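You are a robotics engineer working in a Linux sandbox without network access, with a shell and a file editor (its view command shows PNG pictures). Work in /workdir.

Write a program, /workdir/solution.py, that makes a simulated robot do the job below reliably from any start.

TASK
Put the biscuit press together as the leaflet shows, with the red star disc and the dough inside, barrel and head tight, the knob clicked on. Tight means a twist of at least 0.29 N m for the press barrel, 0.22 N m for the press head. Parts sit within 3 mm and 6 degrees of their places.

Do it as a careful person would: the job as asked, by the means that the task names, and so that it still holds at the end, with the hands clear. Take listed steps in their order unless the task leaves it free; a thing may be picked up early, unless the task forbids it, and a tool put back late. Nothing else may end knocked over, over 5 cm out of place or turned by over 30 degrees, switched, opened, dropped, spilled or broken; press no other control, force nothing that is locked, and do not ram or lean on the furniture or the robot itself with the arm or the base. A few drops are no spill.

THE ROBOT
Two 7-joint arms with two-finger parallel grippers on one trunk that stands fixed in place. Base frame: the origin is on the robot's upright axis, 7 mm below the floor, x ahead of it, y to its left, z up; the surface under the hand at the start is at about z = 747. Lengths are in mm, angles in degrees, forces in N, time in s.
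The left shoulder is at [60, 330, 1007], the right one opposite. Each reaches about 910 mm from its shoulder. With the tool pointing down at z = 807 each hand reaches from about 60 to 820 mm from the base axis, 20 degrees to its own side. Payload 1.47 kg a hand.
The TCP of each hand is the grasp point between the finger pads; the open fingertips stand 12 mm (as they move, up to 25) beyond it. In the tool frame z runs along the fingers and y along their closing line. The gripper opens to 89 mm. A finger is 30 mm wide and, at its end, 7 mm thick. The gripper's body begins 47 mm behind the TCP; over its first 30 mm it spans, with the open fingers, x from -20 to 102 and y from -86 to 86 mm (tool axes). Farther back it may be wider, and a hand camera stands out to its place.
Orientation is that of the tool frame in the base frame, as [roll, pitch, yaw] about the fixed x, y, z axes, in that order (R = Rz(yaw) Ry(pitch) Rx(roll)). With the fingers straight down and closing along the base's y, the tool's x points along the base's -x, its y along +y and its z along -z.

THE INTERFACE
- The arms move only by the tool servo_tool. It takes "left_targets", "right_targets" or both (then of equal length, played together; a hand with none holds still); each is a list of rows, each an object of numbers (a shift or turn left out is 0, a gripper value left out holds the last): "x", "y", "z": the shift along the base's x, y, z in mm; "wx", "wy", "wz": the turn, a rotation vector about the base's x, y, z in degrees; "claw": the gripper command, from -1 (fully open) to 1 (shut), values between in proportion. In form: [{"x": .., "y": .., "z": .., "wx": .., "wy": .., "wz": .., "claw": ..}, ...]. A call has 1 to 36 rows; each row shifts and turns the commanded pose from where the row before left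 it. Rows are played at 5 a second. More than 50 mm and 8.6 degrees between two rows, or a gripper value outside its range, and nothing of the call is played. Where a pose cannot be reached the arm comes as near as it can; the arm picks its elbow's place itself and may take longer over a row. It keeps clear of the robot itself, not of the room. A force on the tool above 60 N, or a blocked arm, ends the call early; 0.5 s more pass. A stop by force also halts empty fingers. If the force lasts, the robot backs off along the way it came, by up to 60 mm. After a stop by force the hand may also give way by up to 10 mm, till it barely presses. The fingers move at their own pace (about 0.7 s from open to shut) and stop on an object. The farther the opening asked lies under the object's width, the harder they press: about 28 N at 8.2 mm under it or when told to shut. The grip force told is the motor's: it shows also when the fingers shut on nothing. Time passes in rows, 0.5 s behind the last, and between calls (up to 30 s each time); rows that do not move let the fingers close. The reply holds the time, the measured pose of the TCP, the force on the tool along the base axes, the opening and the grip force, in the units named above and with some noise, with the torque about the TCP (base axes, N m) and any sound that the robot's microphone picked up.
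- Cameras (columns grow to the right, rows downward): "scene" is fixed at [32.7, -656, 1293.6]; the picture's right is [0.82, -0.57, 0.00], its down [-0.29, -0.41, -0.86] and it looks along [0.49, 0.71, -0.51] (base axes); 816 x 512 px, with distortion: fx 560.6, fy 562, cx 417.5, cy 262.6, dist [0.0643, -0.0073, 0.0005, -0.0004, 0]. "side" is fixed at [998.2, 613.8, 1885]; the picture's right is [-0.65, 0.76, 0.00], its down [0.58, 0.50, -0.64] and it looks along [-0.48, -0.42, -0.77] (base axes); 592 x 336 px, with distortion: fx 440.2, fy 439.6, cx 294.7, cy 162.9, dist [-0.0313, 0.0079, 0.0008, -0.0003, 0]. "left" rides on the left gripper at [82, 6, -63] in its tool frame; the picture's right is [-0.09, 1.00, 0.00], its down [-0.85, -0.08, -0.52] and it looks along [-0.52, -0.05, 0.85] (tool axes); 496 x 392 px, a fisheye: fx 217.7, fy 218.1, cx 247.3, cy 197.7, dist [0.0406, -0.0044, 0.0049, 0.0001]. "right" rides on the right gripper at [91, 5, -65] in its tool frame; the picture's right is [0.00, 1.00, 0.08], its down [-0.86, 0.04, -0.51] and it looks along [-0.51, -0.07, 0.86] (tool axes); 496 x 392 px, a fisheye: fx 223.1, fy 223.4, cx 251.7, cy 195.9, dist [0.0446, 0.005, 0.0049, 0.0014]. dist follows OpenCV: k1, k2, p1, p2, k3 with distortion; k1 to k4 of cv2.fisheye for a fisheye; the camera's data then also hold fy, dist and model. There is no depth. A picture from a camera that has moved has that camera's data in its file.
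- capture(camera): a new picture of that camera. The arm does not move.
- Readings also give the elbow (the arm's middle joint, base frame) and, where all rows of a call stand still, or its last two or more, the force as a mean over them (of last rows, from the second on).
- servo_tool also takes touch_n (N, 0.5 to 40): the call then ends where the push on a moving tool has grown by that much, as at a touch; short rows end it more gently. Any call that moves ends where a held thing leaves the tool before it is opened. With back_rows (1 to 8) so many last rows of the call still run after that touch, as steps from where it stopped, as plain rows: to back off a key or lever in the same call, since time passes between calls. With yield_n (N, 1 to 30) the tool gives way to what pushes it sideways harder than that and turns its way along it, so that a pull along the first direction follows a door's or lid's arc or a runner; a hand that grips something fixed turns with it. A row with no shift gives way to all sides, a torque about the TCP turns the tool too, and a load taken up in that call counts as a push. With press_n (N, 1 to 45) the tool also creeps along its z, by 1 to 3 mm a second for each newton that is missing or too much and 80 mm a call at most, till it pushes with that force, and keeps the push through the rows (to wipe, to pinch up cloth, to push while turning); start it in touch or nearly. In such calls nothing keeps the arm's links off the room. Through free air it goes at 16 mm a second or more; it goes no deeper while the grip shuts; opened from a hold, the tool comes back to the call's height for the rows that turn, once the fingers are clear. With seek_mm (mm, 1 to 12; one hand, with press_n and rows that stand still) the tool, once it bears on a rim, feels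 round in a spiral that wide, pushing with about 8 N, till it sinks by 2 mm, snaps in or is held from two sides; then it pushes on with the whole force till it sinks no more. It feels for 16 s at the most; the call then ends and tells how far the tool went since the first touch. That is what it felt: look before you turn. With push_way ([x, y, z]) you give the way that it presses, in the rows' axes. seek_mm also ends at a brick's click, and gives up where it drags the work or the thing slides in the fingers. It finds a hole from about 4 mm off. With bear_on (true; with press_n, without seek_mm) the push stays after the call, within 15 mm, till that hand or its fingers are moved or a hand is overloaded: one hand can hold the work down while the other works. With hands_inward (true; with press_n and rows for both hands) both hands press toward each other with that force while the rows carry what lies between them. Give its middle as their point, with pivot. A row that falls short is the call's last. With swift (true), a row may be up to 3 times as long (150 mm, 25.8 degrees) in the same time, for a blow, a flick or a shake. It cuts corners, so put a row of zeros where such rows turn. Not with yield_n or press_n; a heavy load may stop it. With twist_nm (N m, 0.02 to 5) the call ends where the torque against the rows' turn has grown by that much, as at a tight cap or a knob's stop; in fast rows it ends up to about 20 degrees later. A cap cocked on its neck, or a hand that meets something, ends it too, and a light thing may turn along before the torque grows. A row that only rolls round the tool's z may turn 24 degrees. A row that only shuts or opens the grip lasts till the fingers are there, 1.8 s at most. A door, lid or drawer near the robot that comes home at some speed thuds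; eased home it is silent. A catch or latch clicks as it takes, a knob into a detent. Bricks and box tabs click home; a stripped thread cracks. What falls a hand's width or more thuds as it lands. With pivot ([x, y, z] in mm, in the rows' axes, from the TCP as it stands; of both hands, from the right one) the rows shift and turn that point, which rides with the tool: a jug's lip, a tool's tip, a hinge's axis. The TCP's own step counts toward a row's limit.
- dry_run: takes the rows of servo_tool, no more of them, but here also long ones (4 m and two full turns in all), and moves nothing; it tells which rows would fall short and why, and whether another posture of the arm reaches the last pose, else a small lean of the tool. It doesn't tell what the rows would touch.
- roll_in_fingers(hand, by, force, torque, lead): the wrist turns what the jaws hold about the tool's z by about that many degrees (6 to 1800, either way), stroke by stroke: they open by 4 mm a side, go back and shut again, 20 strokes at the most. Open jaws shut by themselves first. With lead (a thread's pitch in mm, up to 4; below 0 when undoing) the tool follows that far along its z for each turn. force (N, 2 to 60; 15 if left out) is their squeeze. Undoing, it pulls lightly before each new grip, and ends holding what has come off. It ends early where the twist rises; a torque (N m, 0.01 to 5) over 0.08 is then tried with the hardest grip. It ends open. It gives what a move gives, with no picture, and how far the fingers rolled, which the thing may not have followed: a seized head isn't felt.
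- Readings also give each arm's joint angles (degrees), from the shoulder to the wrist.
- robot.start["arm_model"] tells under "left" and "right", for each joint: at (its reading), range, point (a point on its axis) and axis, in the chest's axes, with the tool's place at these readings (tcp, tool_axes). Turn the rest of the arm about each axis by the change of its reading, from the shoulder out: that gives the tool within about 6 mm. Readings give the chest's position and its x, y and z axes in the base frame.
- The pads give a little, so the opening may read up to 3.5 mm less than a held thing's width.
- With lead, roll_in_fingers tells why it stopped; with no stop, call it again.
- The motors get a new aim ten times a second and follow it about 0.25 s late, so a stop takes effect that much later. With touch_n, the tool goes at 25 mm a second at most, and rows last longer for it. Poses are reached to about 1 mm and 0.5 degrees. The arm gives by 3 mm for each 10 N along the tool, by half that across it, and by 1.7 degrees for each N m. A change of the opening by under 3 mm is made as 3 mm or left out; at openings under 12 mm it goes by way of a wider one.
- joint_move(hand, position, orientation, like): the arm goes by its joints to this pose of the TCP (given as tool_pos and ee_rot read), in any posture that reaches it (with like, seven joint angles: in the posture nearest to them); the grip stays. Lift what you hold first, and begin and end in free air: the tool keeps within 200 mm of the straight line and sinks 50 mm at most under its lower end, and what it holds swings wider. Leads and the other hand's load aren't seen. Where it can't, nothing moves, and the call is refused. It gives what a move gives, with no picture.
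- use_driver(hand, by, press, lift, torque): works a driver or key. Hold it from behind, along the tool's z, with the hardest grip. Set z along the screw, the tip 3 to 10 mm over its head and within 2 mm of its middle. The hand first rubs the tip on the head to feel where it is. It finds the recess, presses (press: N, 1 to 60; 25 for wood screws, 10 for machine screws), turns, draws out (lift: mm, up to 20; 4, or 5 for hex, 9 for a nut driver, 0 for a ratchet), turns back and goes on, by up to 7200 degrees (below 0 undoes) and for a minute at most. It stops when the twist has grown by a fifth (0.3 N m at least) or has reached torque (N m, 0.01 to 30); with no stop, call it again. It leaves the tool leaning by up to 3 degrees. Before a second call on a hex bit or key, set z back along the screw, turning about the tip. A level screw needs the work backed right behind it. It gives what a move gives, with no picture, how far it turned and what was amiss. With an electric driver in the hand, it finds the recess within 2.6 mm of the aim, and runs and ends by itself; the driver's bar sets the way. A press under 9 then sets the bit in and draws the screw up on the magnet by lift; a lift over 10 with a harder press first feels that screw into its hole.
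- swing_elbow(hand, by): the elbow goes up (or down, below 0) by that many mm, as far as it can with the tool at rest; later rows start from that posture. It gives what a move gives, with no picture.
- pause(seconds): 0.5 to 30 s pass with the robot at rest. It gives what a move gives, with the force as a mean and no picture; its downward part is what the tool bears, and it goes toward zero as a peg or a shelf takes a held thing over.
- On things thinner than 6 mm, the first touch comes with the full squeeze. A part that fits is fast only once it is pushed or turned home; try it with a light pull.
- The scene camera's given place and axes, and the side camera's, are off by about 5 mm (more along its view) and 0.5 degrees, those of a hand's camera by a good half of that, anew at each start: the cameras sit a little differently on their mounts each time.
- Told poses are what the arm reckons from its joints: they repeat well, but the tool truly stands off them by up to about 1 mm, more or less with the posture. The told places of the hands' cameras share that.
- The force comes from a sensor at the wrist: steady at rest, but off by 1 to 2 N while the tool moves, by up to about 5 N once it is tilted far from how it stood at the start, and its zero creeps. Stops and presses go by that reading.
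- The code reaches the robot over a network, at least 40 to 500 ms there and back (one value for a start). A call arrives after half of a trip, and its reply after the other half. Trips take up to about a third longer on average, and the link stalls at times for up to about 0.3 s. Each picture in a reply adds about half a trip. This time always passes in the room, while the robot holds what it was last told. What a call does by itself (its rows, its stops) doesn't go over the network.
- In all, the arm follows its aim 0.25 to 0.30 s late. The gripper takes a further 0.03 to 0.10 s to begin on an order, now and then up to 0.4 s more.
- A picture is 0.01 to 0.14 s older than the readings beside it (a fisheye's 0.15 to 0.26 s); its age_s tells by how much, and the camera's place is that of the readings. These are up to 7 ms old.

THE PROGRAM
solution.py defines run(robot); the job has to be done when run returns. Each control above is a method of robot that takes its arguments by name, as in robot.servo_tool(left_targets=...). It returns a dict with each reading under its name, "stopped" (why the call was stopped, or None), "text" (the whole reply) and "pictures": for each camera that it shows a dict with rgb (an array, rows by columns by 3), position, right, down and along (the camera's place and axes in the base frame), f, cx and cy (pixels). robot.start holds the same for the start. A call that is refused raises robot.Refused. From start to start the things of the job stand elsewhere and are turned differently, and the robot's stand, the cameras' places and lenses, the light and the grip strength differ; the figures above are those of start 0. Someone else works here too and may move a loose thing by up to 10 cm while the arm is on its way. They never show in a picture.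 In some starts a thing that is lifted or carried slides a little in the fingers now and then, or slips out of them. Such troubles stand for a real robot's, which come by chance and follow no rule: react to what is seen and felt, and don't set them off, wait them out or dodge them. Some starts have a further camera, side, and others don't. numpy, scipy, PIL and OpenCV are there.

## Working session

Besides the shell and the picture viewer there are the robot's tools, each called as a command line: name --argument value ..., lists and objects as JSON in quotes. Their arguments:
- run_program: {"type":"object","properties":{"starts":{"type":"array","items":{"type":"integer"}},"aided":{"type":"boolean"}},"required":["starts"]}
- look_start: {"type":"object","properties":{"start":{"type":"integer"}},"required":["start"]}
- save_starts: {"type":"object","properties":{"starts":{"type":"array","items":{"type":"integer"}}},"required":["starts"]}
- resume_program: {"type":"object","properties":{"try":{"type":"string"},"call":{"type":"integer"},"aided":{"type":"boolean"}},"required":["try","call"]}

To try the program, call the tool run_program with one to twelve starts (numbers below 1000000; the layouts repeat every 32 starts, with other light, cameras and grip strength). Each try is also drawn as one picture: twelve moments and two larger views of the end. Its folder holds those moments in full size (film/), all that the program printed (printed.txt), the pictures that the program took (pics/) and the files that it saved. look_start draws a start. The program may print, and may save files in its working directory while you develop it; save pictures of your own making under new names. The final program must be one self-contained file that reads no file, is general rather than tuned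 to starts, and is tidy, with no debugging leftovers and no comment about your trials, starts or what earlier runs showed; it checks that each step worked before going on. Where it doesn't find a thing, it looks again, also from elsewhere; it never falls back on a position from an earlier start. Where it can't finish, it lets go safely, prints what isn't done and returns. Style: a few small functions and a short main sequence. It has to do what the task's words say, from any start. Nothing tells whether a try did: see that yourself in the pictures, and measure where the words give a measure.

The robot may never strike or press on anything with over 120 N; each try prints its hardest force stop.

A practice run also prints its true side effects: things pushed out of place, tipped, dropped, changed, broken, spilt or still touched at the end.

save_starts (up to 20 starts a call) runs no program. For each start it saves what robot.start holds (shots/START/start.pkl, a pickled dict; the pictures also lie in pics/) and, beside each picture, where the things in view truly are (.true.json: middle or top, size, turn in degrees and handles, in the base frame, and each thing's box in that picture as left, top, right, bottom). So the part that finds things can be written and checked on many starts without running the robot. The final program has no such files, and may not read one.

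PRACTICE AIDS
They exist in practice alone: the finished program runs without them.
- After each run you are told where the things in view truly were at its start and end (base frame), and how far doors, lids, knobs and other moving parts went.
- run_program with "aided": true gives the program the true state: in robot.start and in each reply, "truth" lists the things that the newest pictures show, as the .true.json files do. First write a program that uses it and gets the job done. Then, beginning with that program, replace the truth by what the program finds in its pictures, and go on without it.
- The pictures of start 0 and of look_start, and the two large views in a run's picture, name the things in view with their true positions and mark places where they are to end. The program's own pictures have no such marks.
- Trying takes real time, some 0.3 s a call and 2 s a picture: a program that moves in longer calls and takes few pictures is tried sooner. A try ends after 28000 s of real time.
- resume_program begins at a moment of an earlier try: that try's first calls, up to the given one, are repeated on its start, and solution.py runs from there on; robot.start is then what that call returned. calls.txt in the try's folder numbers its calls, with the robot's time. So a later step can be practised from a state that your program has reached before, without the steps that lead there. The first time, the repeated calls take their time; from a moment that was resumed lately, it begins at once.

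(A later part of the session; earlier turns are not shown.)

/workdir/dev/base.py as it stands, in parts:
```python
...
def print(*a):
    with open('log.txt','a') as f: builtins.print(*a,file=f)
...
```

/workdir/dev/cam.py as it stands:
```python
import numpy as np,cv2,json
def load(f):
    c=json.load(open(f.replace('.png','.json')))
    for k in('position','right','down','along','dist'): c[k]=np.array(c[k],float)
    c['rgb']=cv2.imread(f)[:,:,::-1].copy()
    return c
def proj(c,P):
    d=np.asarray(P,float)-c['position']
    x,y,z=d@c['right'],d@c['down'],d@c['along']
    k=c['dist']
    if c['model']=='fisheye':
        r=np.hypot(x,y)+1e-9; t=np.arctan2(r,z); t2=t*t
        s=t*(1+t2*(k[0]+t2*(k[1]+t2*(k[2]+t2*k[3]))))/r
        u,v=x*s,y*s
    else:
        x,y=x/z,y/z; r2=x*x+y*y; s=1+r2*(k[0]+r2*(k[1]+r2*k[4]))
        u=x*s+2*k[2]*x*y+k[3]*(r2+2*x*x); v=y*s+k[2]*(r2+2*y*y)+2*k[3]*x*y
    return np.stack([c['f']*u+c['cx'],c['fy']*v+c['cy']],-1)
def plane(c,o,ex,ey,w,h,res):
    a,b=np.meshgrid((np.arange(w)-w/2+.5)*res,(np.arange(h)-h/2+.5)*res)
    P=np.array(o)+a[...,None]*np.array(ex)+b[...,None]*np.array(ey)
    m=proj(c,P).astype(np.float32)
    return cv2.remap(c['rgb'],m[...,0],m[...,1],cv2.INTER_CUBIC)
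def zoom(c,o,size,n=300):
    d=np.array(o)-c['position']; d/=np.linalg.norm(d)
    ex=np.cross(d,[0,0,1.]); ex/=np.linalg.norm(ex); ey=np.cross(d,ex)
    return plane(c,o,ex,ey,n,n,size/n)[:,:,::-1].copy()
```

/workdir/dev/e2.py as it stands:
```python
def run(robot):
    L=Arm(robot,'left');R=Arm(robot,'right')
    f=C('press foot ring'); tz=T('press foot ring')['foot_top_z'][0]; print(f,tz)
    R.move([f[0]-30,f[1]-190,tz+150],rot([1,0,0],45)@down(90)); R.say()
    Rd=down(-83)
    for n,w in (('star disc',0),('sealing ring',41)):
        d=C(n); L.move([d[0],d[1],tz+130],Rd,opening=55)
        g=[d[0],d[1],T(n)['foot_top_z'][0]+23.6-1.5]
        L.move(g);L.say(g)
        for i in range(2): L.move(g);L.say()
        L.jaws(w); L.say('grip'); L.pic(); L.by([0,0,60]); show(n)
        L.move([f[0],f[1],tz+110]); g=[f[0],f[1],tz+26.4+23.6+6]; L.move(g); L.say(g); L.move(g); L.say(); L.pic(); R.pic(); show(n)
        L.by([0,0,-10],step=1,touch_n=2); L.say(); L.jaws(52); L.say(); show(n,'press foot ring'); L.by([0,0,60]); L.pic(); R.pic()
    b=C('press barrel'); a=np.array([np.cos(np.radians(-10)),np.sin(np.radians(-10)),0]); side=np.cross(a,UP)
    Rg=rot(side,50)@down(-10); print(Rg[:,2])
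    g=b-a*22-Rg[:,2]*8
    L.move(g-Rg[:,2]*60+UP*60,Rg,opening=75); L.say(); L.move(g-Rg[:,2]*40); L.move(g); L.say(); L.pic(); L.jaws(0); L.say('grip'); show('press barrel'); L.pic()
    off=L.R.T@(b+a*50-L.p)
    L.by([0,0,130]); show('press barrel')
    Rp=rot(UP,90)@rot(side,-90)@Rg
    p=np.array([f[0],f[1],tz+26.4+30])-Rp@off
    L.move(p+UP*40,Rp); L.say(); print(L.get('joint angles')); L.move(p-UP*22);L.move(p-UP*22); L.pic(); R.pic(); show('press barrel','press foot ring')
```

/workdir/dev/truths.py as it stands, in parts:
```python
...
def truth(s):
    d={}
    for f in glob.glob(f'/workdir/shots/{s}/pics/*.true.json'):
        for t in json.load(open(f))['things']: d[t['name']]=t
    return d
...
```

View /workdir/v/a.png

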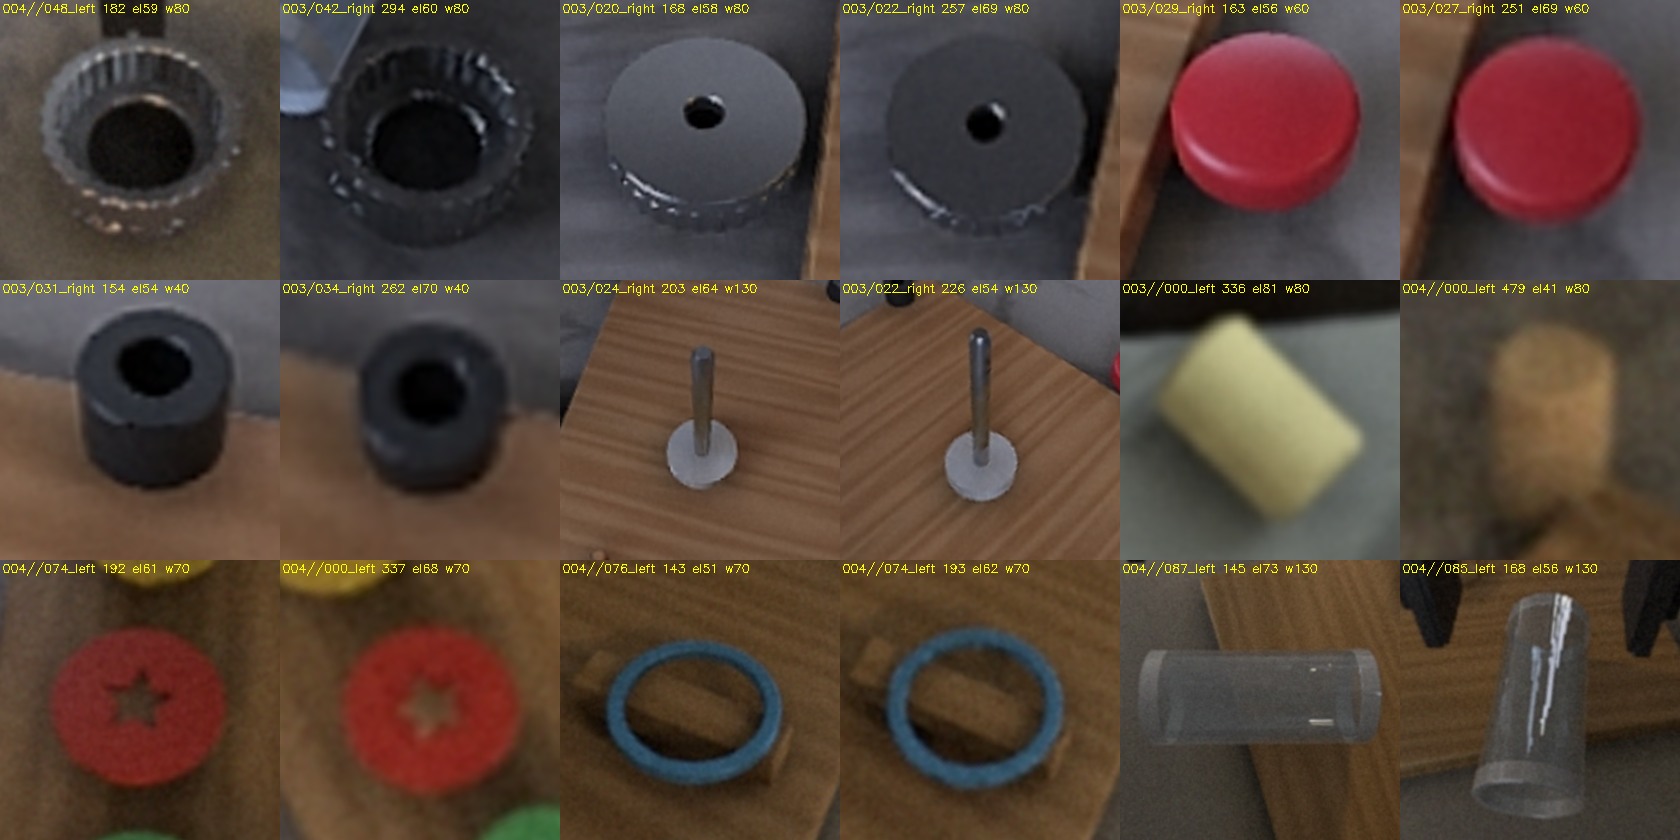

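View /workdir/v/a.png

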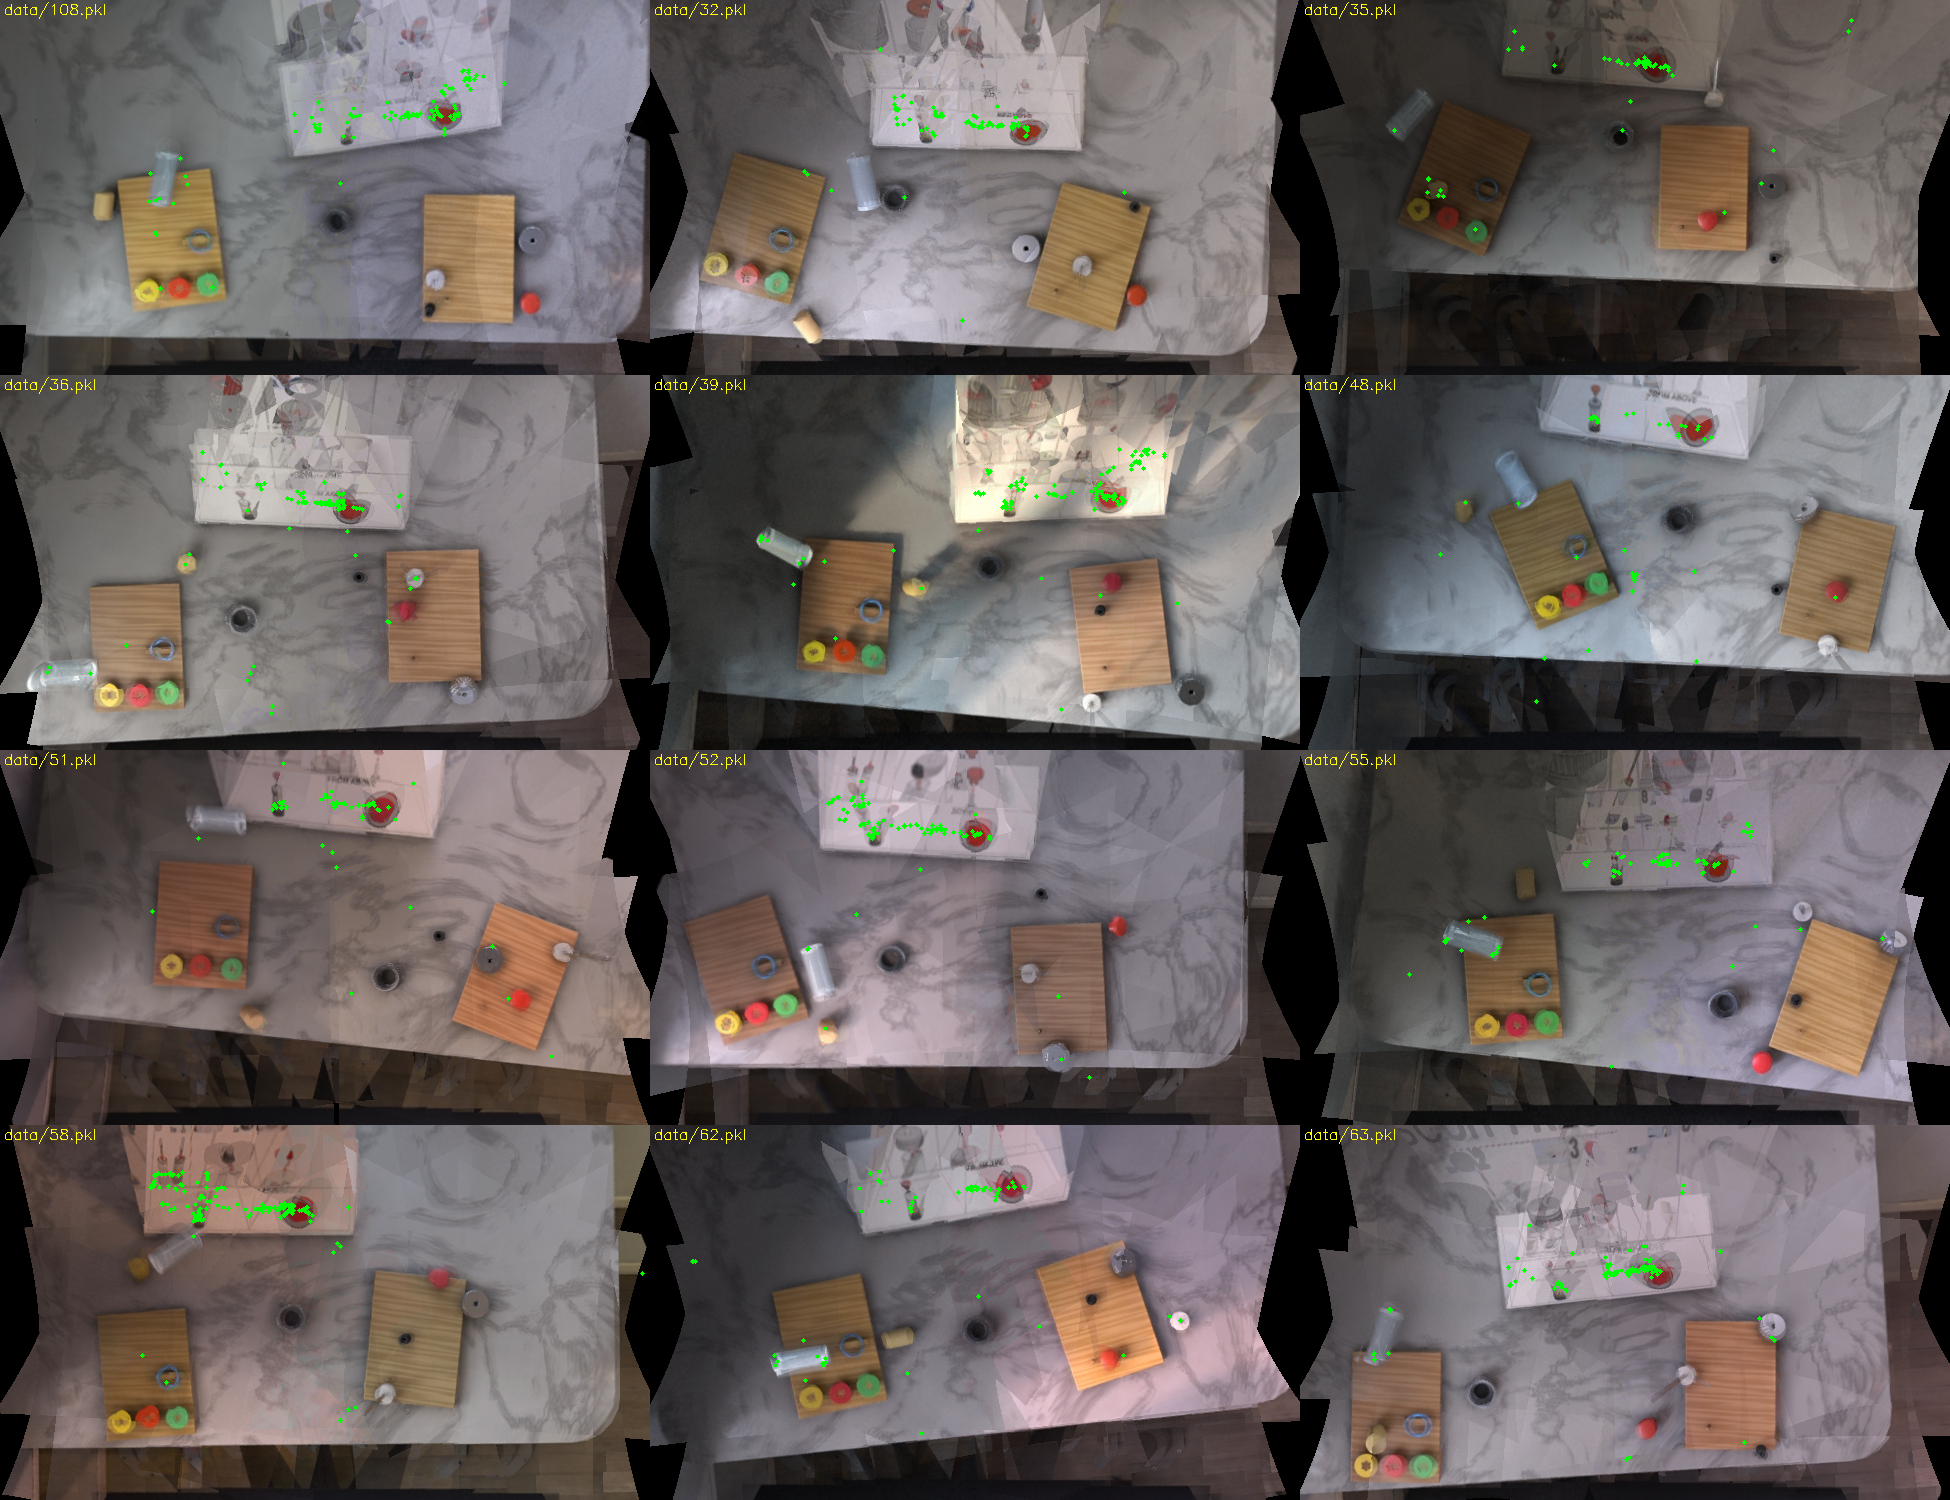

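```bash
cd /workdir; cat > /tmp/l.py <<'E'
import sys,glob,pickle; sys.path.insert(0,'dev')
from cam import *
out=[]
for f in ['data/32.pkl','data/63.pkl','data/108.pkl']:
    d=pickle.load(open(f,'rb')); x=d['x']; V=d['views']
    for c in V:
        e=x[6:12] if c['hand']=='right' else x[:6]
        c['position']=c['position']+c['R']@e[:3]; Rm=cv2.Rodrigues(c['R']@np.radians(e[3:]))[0]
        for k in('right','down','along'): c[k]=Rm@c[k]
    t=d['truth']['biscuit press leaflet']; a=np.radians(t['yaw']+90); u=np.array([np.cos(a),np.sin(a),0]); w=np.array([u[1],-u[0],0])
    def im(c,off,sl,W=380,H=240): return plane(c,np.array(t['centre'])+u*off,w,-(u*np.cos(np.radians(sl))+np.array([0,0,np.sin(np.radians(sl))])),W,H,1)
    def hp(i): i=i.mean(2); i=i-cv2.GaussianBlur(i,(0,0),6); return i/i.std()
    b=max(((np.mean([hp(im(V[k],off,sl)) for k in(3,6,11,14)],0)**2).mean(),off,sl) for off in np.arange(-30,5,1.5) for sl in np.arange(50,64,1))
    print(b,t,x[12]); out.append(im(V[14],b[1],b[2],500,380)[...,::-1])
cv2.imwrite('v/a.png',np.hstack(out))
E
python3 /tmp/l.py
```

```text
(np.float64(0.41801460700372767), np.float64(-24.0), np.int64(59)) {'name': 'biscuit press leaflet', 'centre': [753.0, -5.0, 879.0], 'size': [420.0, 193.0, 265.0], 'yaw': -91.0, 'tilt': 0, 'foot_top_z': [747.0, 1012.0]} 746.917679921246
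(np.float64(0.46843579333581675), np.float64(-21.0), np.int64(60)) {'name': 'biscuit press leaflet', 'centre': [702.0, 37.0, 877.0], 'size': [420.0, 193.0, 265.0], 'yaw': -84.0, 'tilt': 0, 'foot_top_z': [744.0, 1009.0]} 743.5881149381794
(np.float64(0.41572399015805306), np.float64(-24.0), np.int64(59)) {'name': 'biscuit press leaflet', 'centre': [765.0, -132.0, 869.0], 'size': [420.0, 193.0, 265.0], 'yaw': -82.0, 'tilt': 0, 'foot_top_z': [737.0, 1002.0]} 737.5344167444184
```

View /workdir/v/a.png

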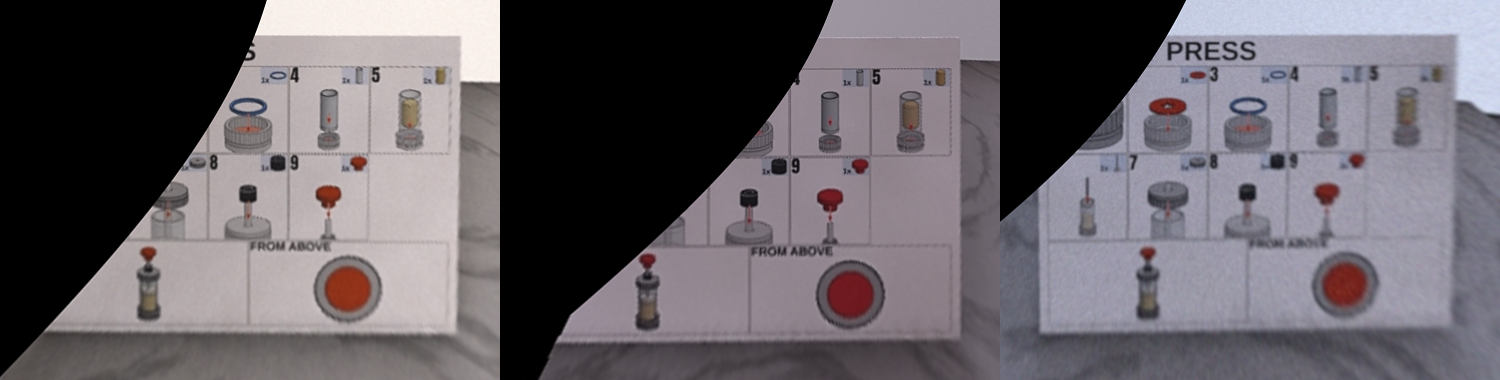

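```bash
cd /workdir
cat dev/e5.py; echo ------; cat dev/e6.py; grep -c . runs/009_start12/log.txt; cut -c1-170 runs/009_start12/log.txt | tail -14
```

```text
def run(robot):
    L=Arm(robot,'left');R=Arm(robot,'right')
    K={h:Chain(robot.start['arm_model'][h]) for h in('left','right')}
    def go(A,p,Rm):
        q=K[A.h].solve(p,Rm); t=Arm.last['time_s']; q0=A.get('joint angles')
        try: A.jm(p,Rm,q)
        except robot.Refused as e: print('refused',e); return
        print(q0,q,A.get('joint angles'),Arm.last['time_s']-t); A.say(); A.rows([{'x':0}])
    go(R,[450,-170,1000],rot([1,0,0],90)@down(90))
    for az,o in ((0,89),(90,89),(90,55),(90,0),(-90,55)):
        go(L,[450,60,1000],down(az)); L.jaws(o); R.pic()
    go(L,[450,250,1000],down(-10)); R.pic()
------
def rel():
    return (T('press barrel')['yaw']-T('press foot ring')['yaw'])%360, T('press foot ring')['yaw'], T('press barrel')['foot_top_z'][0],T('press barrel')['tilt'],C('press foot ring')
def run(robot):
    L=Arm(robot,'left');R=Arm(robot,'right')
    K={h:Chain(MODEL[h]) for h in('left','right')}
    def go(A,p,Rm):
        q=K[A.h].solve(p,Rm); A.jm(p,Rm,q); print(q,A.get('joint angles'))
    f=C('press foot ring'); tz=737; top=T('press barrel')['foot_top_z'][1]
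    Rh=rot(UP,110)@rot([0,1,0],45)@down(0); back=np.array([np.cos(np.radians(110)),np.sin(np.radians(110)),0])
    g=np.array([f[0],f[1],tz+36])+back*13
    L.move(g+back*50+UP*40,Rh,opening=75); L.move(g+back*40); L.move(g,step=10); L.say(); print(L.get('joint angles')); L.jaws(0); L.say('hold'); print(rel())
    go(R,[f[0]-50,f[1]-100,tz+260],down(-25)); R.move([f[0],f[1],top+60],opening=56); R.move([f[0],f[1],top+6]); R.say(); robot.capture(camera='scene'); L.pic()
    print(robot.dry_run(right_targets=[{'wz':10}]*18)['text'][:200]); print(robot.dry_run(right_targets=[{'wz':-10}]*18)['text'][:200])
    for i in range(12):
        R.jaws(0); r=R.rows([{'wz':-15,'z':-0.125}]*6,twist_nm=0.15); R.say(); print(rel())
        if r['stopped']: break
        R.jaws(56); R.rows([{'wz':22.5}]*4)
    for i in range(12):
        R.rows([{'wz':-3},{'x':0},{'x':0}]); R.say(); print(rel(),L.get('moment'),L.get('ft_force'))
        if R.get('moment')[2]>0.4: break
    R.jaws(56); print(rel()); R.by([0,0,60]); L.jaws(75); L.by(back*50); L.by([0,0,100]); print(rel())
38
 t 197.9 p [507.6, -23.5, 862.5] rot [-179.6, 0.0, -115.2] F [-2.6, -2.4, 4.3] M [-0.22, -0.19, 0.05] o 44.5 g 27.4  
(307.0, 31.0, 755.0, 1, array([509., -22., 750.]))
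 t 205.6 p [507.6, -23.0, 862.2] rot [180.0, 0.3, -83.5] F [-0.3, 2.7, -0.1] M [0.08, 0.12, -0.04] o 43.7 g 26.1 stopped in row 6 (right hand): the torque grew by the amo
(256.0, 31.0, 755.0, 0, array([508., -23., 750.]))
 t 206.9 p [507.9, -23.1, 862.2] rot [-179.9, 0.3, -86.2] F [-0.5, 2.3, 0.7] M [0.21, 0.16, 0.09] o 43.7 g 26.3  
(253.0, 31.0, 755.0, 0, array([508., -23., 750.])) [-0.04 -0.19  0.  ] [-0.4 -2.5 -0.2]
 t 208.3 p [507.9, -23.2, 862.1] rot [-180.0, 0.3, -88.8] F [-0.1, 3.3, 0.2] M [0.14, 0.21, 0.29] o 43.7 g 26.5  
(252.0, 30.0, 755.0, 0, array([508., -23., 750.])) [ 0.09 -0.29 -0.23] [-0.4 -3.4  0.4]
 t 209.6 p [507.7, -23.2, 862.0] rot [179.9, 0.3, -91.7] F [-1.3, 3.1, 1.3] M [-0.16, 0.49, 0.4] o 43.7 g 26.5  
(249.0, 30.0, 755.0, 0, array([508., -23., 750.])) [ 0.27 -0.33 -0.31] [ 0.8 -2.9  0.5]
 t 211.0 p [507.7, -23.2, 862.0] rot [179.8, 0.2, -94.2] F [-2.8, 2.1, 1.3] M [-0.02, 0.31, 0.57] o 43.7 g 26.8  
(246.0, 30.0, 755.0, 0, array([508., -23., 750.])) [ 0.1  -0.09 -0.46] [ 1.6 -2.4  1. ]
(246.0, 31.0, 755.0, 0, array([508., -22., 750.]))
(246.0, 31.0, 755.0, 0, array([509., -22., 750.]))
```

```bash
cd /workdir; mkdir -p src; cat > src/a_geometry.py <<'E'
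"""Puts the biscuit press together with two arms.

The hand cameras calibrate themselves on the table top and find each part by its
outline. Grasps are chosen by their clearance. The left hand steadies the press
while the right one screws, and holds the rod while the knob is clicked on.
Lengths are in mm and angles in degrees.
"""
from collections import namedtuple
from itertools import combinations, product

import cv2
import numpy as np
from scipy.optimize import least_squares
from scipy.spatial.transform import Rotation

UP = np.array([0.0, 0.0, 1.0])
RANDOM = np.random.default_rng(0)

# A thing's middle and axis; a hand's TCP and its axes as columns.
Pose = namedtuple("Pose", "at axis")
Tool = namedtuple("Tool", "at axes")


class Unfinished(Exception):
    """A step that could not be done."""


# ---------------------------------------------------------------- geometry

def length(v):
    return np.linalg.norm(v, axis=-1)


def unit(v):
    return v / (length(v)[..., None] + 1e-9)


def turn(axis, degrees):
    return cv2.Rodrigues(np.radians(degrees) * np.asarray(axis, float))[0]


def heading(azimuth, tilt=90):
    """The direction that is tilted from the vertical toward an azimuth."""
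    a, t = np.broadcast_arrays(np.radians(azimuth), np.radians(tilt))
    return np.stack([np.cos(a) * np.sin(t), np.sin(a) * np.sin(t), np.cos(t)], -1)


def angle(a, b):
    return np.degrees(np.arccos(np.clip(a @ b, -1, 1)))


def hand_axes(azimuth, lean=0):
    """Fingers down with the camera toward azimuth; lean lowers the camera's side."""
    return turn(UP, azimuth) @ turn([0, 1, 0], lean) @ np.diag([1.0, -1.0, -1.0])


def grid(xs, ys, zs):
    return np.stack(np.meshgrid(xs, ys, zs, indexing="ij"), -1).reshape(-1, 3).astype(float)


def fingertip(opening):
    """How far the fingertips stand beyond the TCP."""
    return np.sqrt(55 ** 2 - ((opening - 18) / 2) ** 2) - 29.8


def hand_boxes(opening):
    """The hand as boxes in the tool frame: [box, axis, (low, high)]."""
    tip, pad = fingertip(opening), opening / 2
    finger = np.array([[-15, 15, pad, pad + 7, tip - 10, tip],
                       [-15, 15, pad, pad + 13, tip - 45, tip - 10],
                       [-18, 18, pad + 3, pad + 50, -100, tip - 47]])
    other = finger[:, [0, 1, 3, 2, 4, 5]] * [1, 1, -1, -1, 1, 1]
    body = [[-22, 30, -52, 52, -80, -47], [-37, 37, -52, 52, -150, -80],
            [-56, -35, -16, 16, -115, -80], [-48, 48, -48, 48, -290, -150],
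            [30, 100, -18, 18, -95, -62], [100, 112, -18, 18, -95, -76]]
    return np.r_[finger, other, body].reshape(-1, 3, 2)


def corners(boxes):
    return np.array([list(product(*box)) for box in boxes])


# ------------------------------------------------------------------ shapes

class Round:
    """A part made of tubes (radius, bore, bottom, top) along its axis.

    A tube without a radius is a step in the bore. Edges are rows of point,
    tangent and the normals of the two faces that meet there.
    """

    def __init__(self, tubes, bevel=0.0, clear=False):
        tubes = np.array(tubes, float)
        tubes[:, 2:] -= tubes[:, 3].max() / 2
        self.nominal, self.bevel, self.clear = tubes, bevel, clear
        self.resize(1.0)

    def resize(self, scale):
        self.tubes = self.nominal * scale
        self.radius, self.height = self.tubes[:, 0].max(), 2 * self.tubes[:, 3].max()

    def frames(self, axes, toward_eye):
        across = unit(np.cross(axes, toward_eye))
        return np.stack([np.cross(across, axes), across, axes], -2)

    def edges(self, spacing, eye_distance):
        rows = []
        for radius, bore, bottom, top in self.tubes:
            for (r, side), (z, face) in product([(radius, 1), (bore, -1)], [(bottom, -1), (top, 1)]):
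                if r == 0:
                    continue
                out = heading(np.linspace(0, 360, max(8, int(6.3 * r / spacing)), endpoint=False))
                at = out * (r - self.bevel * side) + UP * (z - self.bevel * face)
                end = np.tile(UP * face * (not self.clear), (len(out), 1))
                rows.append(np.stack([at, np.cross(UP, out), end, out if side > 0 else end], 1))
            seen = radius / np.sqrt(max(1 - (radius / eye_distance) ** 2, 0.7))
            count = int((top - bottom - 4) / spacing + 0.5) if radius else 0
            for z, side in product(np.linspace(bottom, top, count + 2)[1:-1], (-1, 1)):
                rows.append([[[0, side * seen, z], UP, [1, 0, 0], [1, 0, 0]]])
        return np.concatenate(rows)

    def surface(self, pose):
        points = [heading(np.linspace(0, 360, int(r) + 4, endpoint=False)) * r * part + UP * z
                  for r, _, bottom, top in self.tubes
                  for z in np.linspace(bottom, top, int((top - bottom) / 7) + 2)
                  for part in ((1, 0.5) if z == top else (1,))]
        return pose.at + np.concatenate(points) @ self.frames(pose.axis, [0.6, 0.7, -0.4])


class Panel:
    """A rectangle with a level width, which is its axis, that rises at a slope."""

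    def __init__(self, width, depth, slope):
        self.width, self.rise = width, heading(0, 90 - slope) * depth

    def frames(self, axes, toward_eye=None):
        return np.stack([np.cross(axes, UP), axes, np.broadcast_to(UP, axes.shape)], -2)

    def edges(self, spacing, eye_distance):
        wide = np.array([0, self.width, 0])
        return np.array([[a * side + b * step, unit(b), UP, UP]
                         for a, b in ((wide, self.rise), (self.rise, wide)) for side in (-0.5, 0.5)
                         for step in np.linspace(-0.47, 0.47, int(length(b) / spacing / 4))])

    def surface(self, pose):
        steps = grid(np.linspace(-0.5, 0.5, 40), np.linspace(-0.5, 0.5, int(self.width / 7)), [0])
        return pose.at + (steps[:, :1] * self.rise + steps * [0, self.width, 0]) @ self.frames(pose.axis)


# hand: who fetches it; rests: (tilt, height of the middle) of the ways it can lie other
# than upright; tint: bounds of log(red / green) and log(green / blue); mark: a point
# (radius, height over the middle) that shows the tint; raised: height on its holder.
Part = namedtuple("Part", "name hand shape rests tint mark raised", defaults=[0])
GREY, RED = (-0.4, 0.35, -0.4, 0.4), (0.55, 9, -0.7, 1.6)
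FOOT = Part("foot ring", "right", Round([(27.6, 23, 0, 26.8), (0, 16, 0, 11.5)]),
            (), GREY, (20, 0))
DISC = Part("star disc", "left", Round([(22.5, 0, 0, 3)]), (), RED, (17, 1), 29)
SEAL = Part("sealing ring", "left", Round([(22.5, 18.5, 0, 4)], 0.4),
            (), (-9, 0.05, -9, 0.1), (20.5, 1), 27)
BARREL = Part("barrel", "left", Round([(22.5, 0, 0, 101.5)], clear=True),
              ((90, 22.5),), GREY, (8, 0))
DOUGH = Part("dough", "left", Round([(17.5, 0, 0, 53)], 0.8),
             ((90, 17.5),), (-0.05, 0.5, 0.2, 1.2), (8, 0))
PLUNGER = Part("plunger", "right", Round([(19, 0, 0, 9), (4.3, 0, 9, 102.5)], 0.3),
               ((99, 12.3),), GREY, (12, -46))
HEAD = Part("head", "right", Round([(27.2, 5.3, 0, 17.3)]), (), GREY, (16, 8))
COLLAR = Part("collar", "right", Round([(10.7, 5, 0, 15.3)], 0.2), ((90, 10.7),), GREY, (4, 0))
KNOB = Part("knob", "right", Round([(10, 0, 0, 14), (19.3, 0, 14, 28)], 0.8),
            ((59, 15.8),), RED, (8, 7))
PARTS = FOOT, DISC, SEAL, BARREL, DOUGH, PLUNGER, HEAD, COLLAR, KNOB
BOARD, BOARD_HEIGHT = Panel(183, 260, 0), 15
LEAFLET, LEAFLET_HEIGHT = Panel(420, 297, 60), 136.5


E
cat > src/b_vision.py <<'E'
# ------------------------------------------------------------------ vision

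def blur(image, sigma):
    return cv2.GaussianBlur(image, (0, 0), sigma) if sigma else image


def sample(image, u, v):
    return cv2.remap(image, u, v, cv2.INTER_LINEAR)


class View:
    """A picture of a hand camera, with the pose that the hand had."""

    def __init__(self, picture, hand, tool, opening):
        self.picture, self.hand, self.tool = picture, hand, tool
        self.rgb = np.asarray(picture["rgb"], np.float32)
        self.eye = np.array(picture["position"], float)
        self.axes = np.array([picture[k] for k in ("right", "down", "along")], float)
        rows, columns = np.indices(self.rgb.shape[:2])
        self.free = (np.hypot(columns - picture["cx"], rows - picture["cy"]) < 240).astype(np.float32)
        for box in corners(hand_boxes(opening)[:7]):
            self.hide(tool.at + box @ tool.axes.T)
        self.fields = {}

    def correct(self, error):
        """Applies the camera's mounting error: a shift and a turn in the tool frame."""
        self.eye = self.eye + self.tool.axes @ error[:3]
        self.axes = self.axes @ turn(self.tool.axes @ error[3:], 1).T

    def lens(self, x, y, z):
        p = self.picture
        off = np.sqrt(x * x + y * y) + 1e-6
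        theta = np.arctan2(off, z)
        k1, k2, k3, k4 = map(float, p["dist"])
        t = theta * theta
        gain = theta / off * (1 + t * (k1 + t * (k2 + t * (k3 + t * k4))))
        return x * gain * float(p["f"]) + float(p["cx"]), y * gain * float(p["fy"]) + float(p["cy"])

    def pixels(self, points):
        return self.lens(*np.moveaxis((points - self.eye) @ self.axes.T, -1, 0).astype(np.float32))

    def hide(self, points):
        outline = cv2.convexHull(np.stack(self.pixels(points), -1).astype(np.int32))
        cv2.fillConvexPoly(self.free, outline, 0)
        cv2.polylines(self.free, [outline], True, 0, 5)
        self.fields = {}

    def field(self, sigma):
        """Edge strength against its surroundings, at twice the edge's angle, and the mask."""
        if sigma not in self.fields:
            smooth = blur(self.rgb, 0.7)
            gx, gy = cv2.Scharr(smooth, -1, 1, 0) / 32, cv2.Scharr(smooth, -1, 0, 1) / 32
            size = np.sqrt((gx * gx + gy * gy).sum(2)) + 1e-3
            weight = self.free / (size * (blur(size, 2.5) + np.median(size) + 0.3))
            layers = (gy * gy - gx * gx).sum(2) * weight, -2 * (gx * gy).sum(2) * weight, self.free
            self.fields[sigma] = blur(np.dstack(layers), sigma)
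        return self.fields[sigma]

    def match(self, shape, poses, spacing, sigma):
        """For each pose, the summed support of its visible edges, and their weight."""
        toward_eye = self.eye - poses.at
        frames = shape.frames(poses.axis, toward_eye)
        eye = np.einsum("nij,nj->ni", frames, toward_eye).astype(np.float32)
        edges = shape.edges(spacing, np.median(length(eye[:, :2])) + 1).astype(np.float32)
        at, along, first, second = edges.transpose(1, 0, 2)
        seen = (eye @ first.T >= (at * first).sum(1)) | (eye @ second.T >= (at * second).sum(1))
        basis = (frames @ self.axes.T).transpose(2, 0, 1).astype(np.float32, order="C")
        points = basis @ at.T - (self.axes @ toward_eye.T).astype(np.float32)[..., None]
        u, v = self.lens(*points)
        du, dv = np.subtract(self.lens(*(points + basis @ along.T * 0.3)), (u, v))
        found = sample(self.field(sigma), u, v)
        step = np.sqrt(du * du + dv * dv) + 1e-6
        support = (found[..., 0] * (du * du - dv * dv) + found[..., 1] * 2 * du * dv) / step
        return (support * seen).sum(1), (found[..., 2] * step * seen).sum(1)

    def sees(self, points):
        u, v = self.pixels(points)
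        rows, columns = self.free.shape
        inside = (u > 0) & (v > 0) & (u < columns - 1) & (v < rows - 1)
        return inside & (self.free[(v * inside).astype(int), (u * inside).astype(int)] > 0)

    def tints(self, points):
        """log(red / green) and log(green / blue) at a table of points; nan where unseen."""
        logs = np.log(sample(blur(self.rgb, 0.7), *self.pixels(points)) + 4)
        return np.where(self.sees(points)[..., None], -np.diff(logs), np.nan)


def support(shape, poses, views, spacing=4, sigma=0):
    """How well the pictures show a shape's outline in each of many poses."""
    total, weight = np.zeros((2, len(poses.at)))
    for view in views:
        distance = length(poses.at - view.eye)
        near = np.flatnonzero((view.sees(poses.at) & (distance < 520)) | isinstance(shape, Panel))
        for start in range(0, len(near), 1000):
            some = near[start:start + 1000]
            found, count = view.match(shape, Pose(poses.at[some], poses.axis[some]), spacing, sigma)
            total[some] += found * spacing * 300 / distance[some]
            weight[some] += count * spacing * 300 / distance[some]
    return total / (weight + 15)


def refine(shape, poses, views, shift, tilt, rounds=10, tries=120, spacing=3):
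    """Improves poses by a shrinking random search; shift and tilt are its first spreads."""
    at, axis = np.atleast_2d(poses.at), np.atleast_2d(poses.axis)
    pixel = min(length(at - view.eye).mean() / view.picture["f"] for view in views)
    each = np.arange(len(at))
    for spread in 0.7 ** np.arange(rounds):
        noise = RANDOM.normal(size=(2, len(at), tries, 3)) * np.linspace(0, spread * 1.5, tries)[:, None]
        at, axis = at[:, None] + noise[0] * shift, unit(axis[:, None] + noise[1] * np.radians(tilt))
        sigma = min(round(spread * np.max(shift) / min(pixel, 1.5) * 0.7), 3)
        scores = support(shape, Pose(at.reshape(-1, 3), axis.reshape(-1, 3)), views, spacing, sigma)
        best = scores.reshape(-1, tries).argmax(1)
        at, axis = at[each, best], axis[each, best]
    return Pose(at, axis), support(shape, Pose(at, axis), views, 2)


def peaks(poses, scores, count, apart=12):
    """The best poses that do not lie in the same place."""
    order, chosen = np.argsort(-scores)[:4000], []
    while len(order) and len(chosen) < count:
        chosen.append(order[0])
        order = order[length(poses.at[order] - poses.at[order[0]]) > apart]
    return Pose(poses.at[chosen], poses.axis[chosen])


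def every_pose(places, axes):
    return Pose(np.repeat(places, len(axes), 0), np.tile(axes, (len(places), 1)))


E
cat > dev/t1.py <<'E'
import pickle,glob,time,sys,warnings
warnings.simplefilter('ignore')
exec(open('src/a_geometry.py').read()+open('src/b_vision.py').read())
np.set_printoptions(precision=1,suppress=True,linewidth=200)
TN={'foot ring':'press foot ring','barrel':'press barrel','dough':'dough log','head':'press head','collar':'stop collar','knob':'plunger knob'}
def loadv(f):
    d=pickle.load(open(f,'rb')); x=d['x']; V=[]
    for c in d['views']:
        v=View(c,c['hand'],Tool(c['p'],c['R']),c['o']); v.correct(x[6:12] if c['hand']=='right' else x[:6]); V.append(v)
    return V,x[12],d['truth']
if __name__=='__main__':
 for f in sorted(glob.glob('data/*.pkl')):
    V,tz,tr=loadv(f); t=time.time()
    P=every_pose(grid(np.arange(600,950,10),np.arange(-350,400,10),[tz+LEAFLET_HEIGHT]),heading(np.arange(70,111,2.5)))
    p,s=refine(LEAFLET,peaks(P,support(LEAFLET,P,V,10,3),10),V,[5,5,0],[1.5,1.5,0],6,30); k=np.argsort(-s)
    T=tr['biscuit press leaflet']; print(f,'leaf',p.at[k[0]]-T['centre']+heading(T['yaw']+90)*21,np.round(s[k[:4]]*100),round(time.time()-t,1),end=' '); t=time.time()
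    for sg,n in((1,'disc stand'),(-1,'plunger stand')):
        W=[v for v in V if (v.hand=='left')==(sg>0)]
        P=every_pose(grid(np.arange(320,750,10),sg*np.arange(60,560,10),[tz+15]),heading(np.arange(30,151,4)))
        p,s=refine(BOARD,peaks(P,support(BOARD,P,W,10,3),10),W,[5,5,0],[2,2,0],3,60); k=np.argsort(-s)
        T=tr[n]; print(n[:4],(p.at[k[0]]-T['centre'])[:2],np.round(s[k[:4]]*100),round(time.time()-t,1),end=' '); t=time.time()
    print()
E
python3 dev/t1.py
```

```text
data/108.pkl leaf [-0.9  1.1  5. ] [139. 139. 137. 136.] 2.2 disc [1.2 0.4] [82. 62. 62. 56.] 0.6 plun [-0.8  2.5] [93. 93. 91. 83.] 0.6 
data/32.pkl leaf [-1.4  0.3  4.4] [142. 142. 141. 141.] 2.2 disc [ 2.  -3.4] [68. 68. 65. 65.] 0.6 plun [1.  1.5] [115.  90.  84.  82.] 0.6 
data/35.pkl leaf [-3.1  0.7  4.1] [119. 119. 119. 119.] 2.1 disc [-1.3 -0.6] [72. 72. 72. 72.] 0.6 plun [5.5 5. ] [75. 73. 68. 64.] 0.6 
data/36.pkl leaf [-1.   0.5  2.9] [155. 155. 155. 150.] 2.1 disc [-4.9  1.8] [95. 95. 94. 85.] 0.6 plun [ 0.5 -0.4] [113.  89.  86.  82.] 0.6 
data/39.pkl leaf [-2.3  0.5  4.4] [151. 146. 110.  92.] 2.1 disc [ 0.4 -0.2] [72. 69. 66. 64.] 0.6 plun [5.7 4.5] [73. 73. 69. 61.] 0.6 
data/48.pkl leaf [-2.6 -0.2  2.5] [136. 135. 135. 134.] 2.1 disc [ 2.  -1.3] [77. 77. 71. 54.] 0.6 plun [-0.8  0.2] [81. 80. 65. 65.] 0.6 
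data/51.pkl leaf [-1.5 -0.3  4.6] [134. 134. 134. 134.] 2.1 disc [5.2 0.3] [93. 93. 89. 88.] 0.6 plun [ 3.9 -3.8] [75. 73. 72. 57.] 0.6 
data/52.pkl leaf [-1.4  0.   2.8] [136. 136. 136. 135.] 2.2 disc [1.1 1.3] [92. 91. 90. 87.] 0.6 plun [-3.1  0.4] [90. 85. 72. 64.] 0.6 
data/55.pkl leaf [-0.9 -1.   3.6] [141. 140.  98.  82.] 2.1 disc [-5.4  0.7] [85. 82. 80. 69.] 0.6 plun [-2.1  3.5] [63. 59. 43. 43.] 0.6 
data/58.pkl leaf [-1.3  0.5  4. ] [136. 136. 136. 136.] 2.1 disc [-3.9  3. ] [67. 63. 62. 58.] 0.6 plun [-0.5  1. ] [88. 84. 78. 78.] 0.5 
data/62.pkl leaf [-2.5 -1.3  4.6] [130. 130. 129. 129.] 2.1 disc [0.9 0.4] [92. 91. 60. 52.] 0.6 plun [-1.   0.8] [116. 109.  82.  78.] 0.6 
data/63.pkl leaf [-1.1  0.7  3.1] [152. 150. 146. 133.] 2.0 disc [-0.4  3. ] [77. 73. 70. 68.] 0.6 plun [-1.6  1.5] [81. 79. 72. 61.] 0.6 
```

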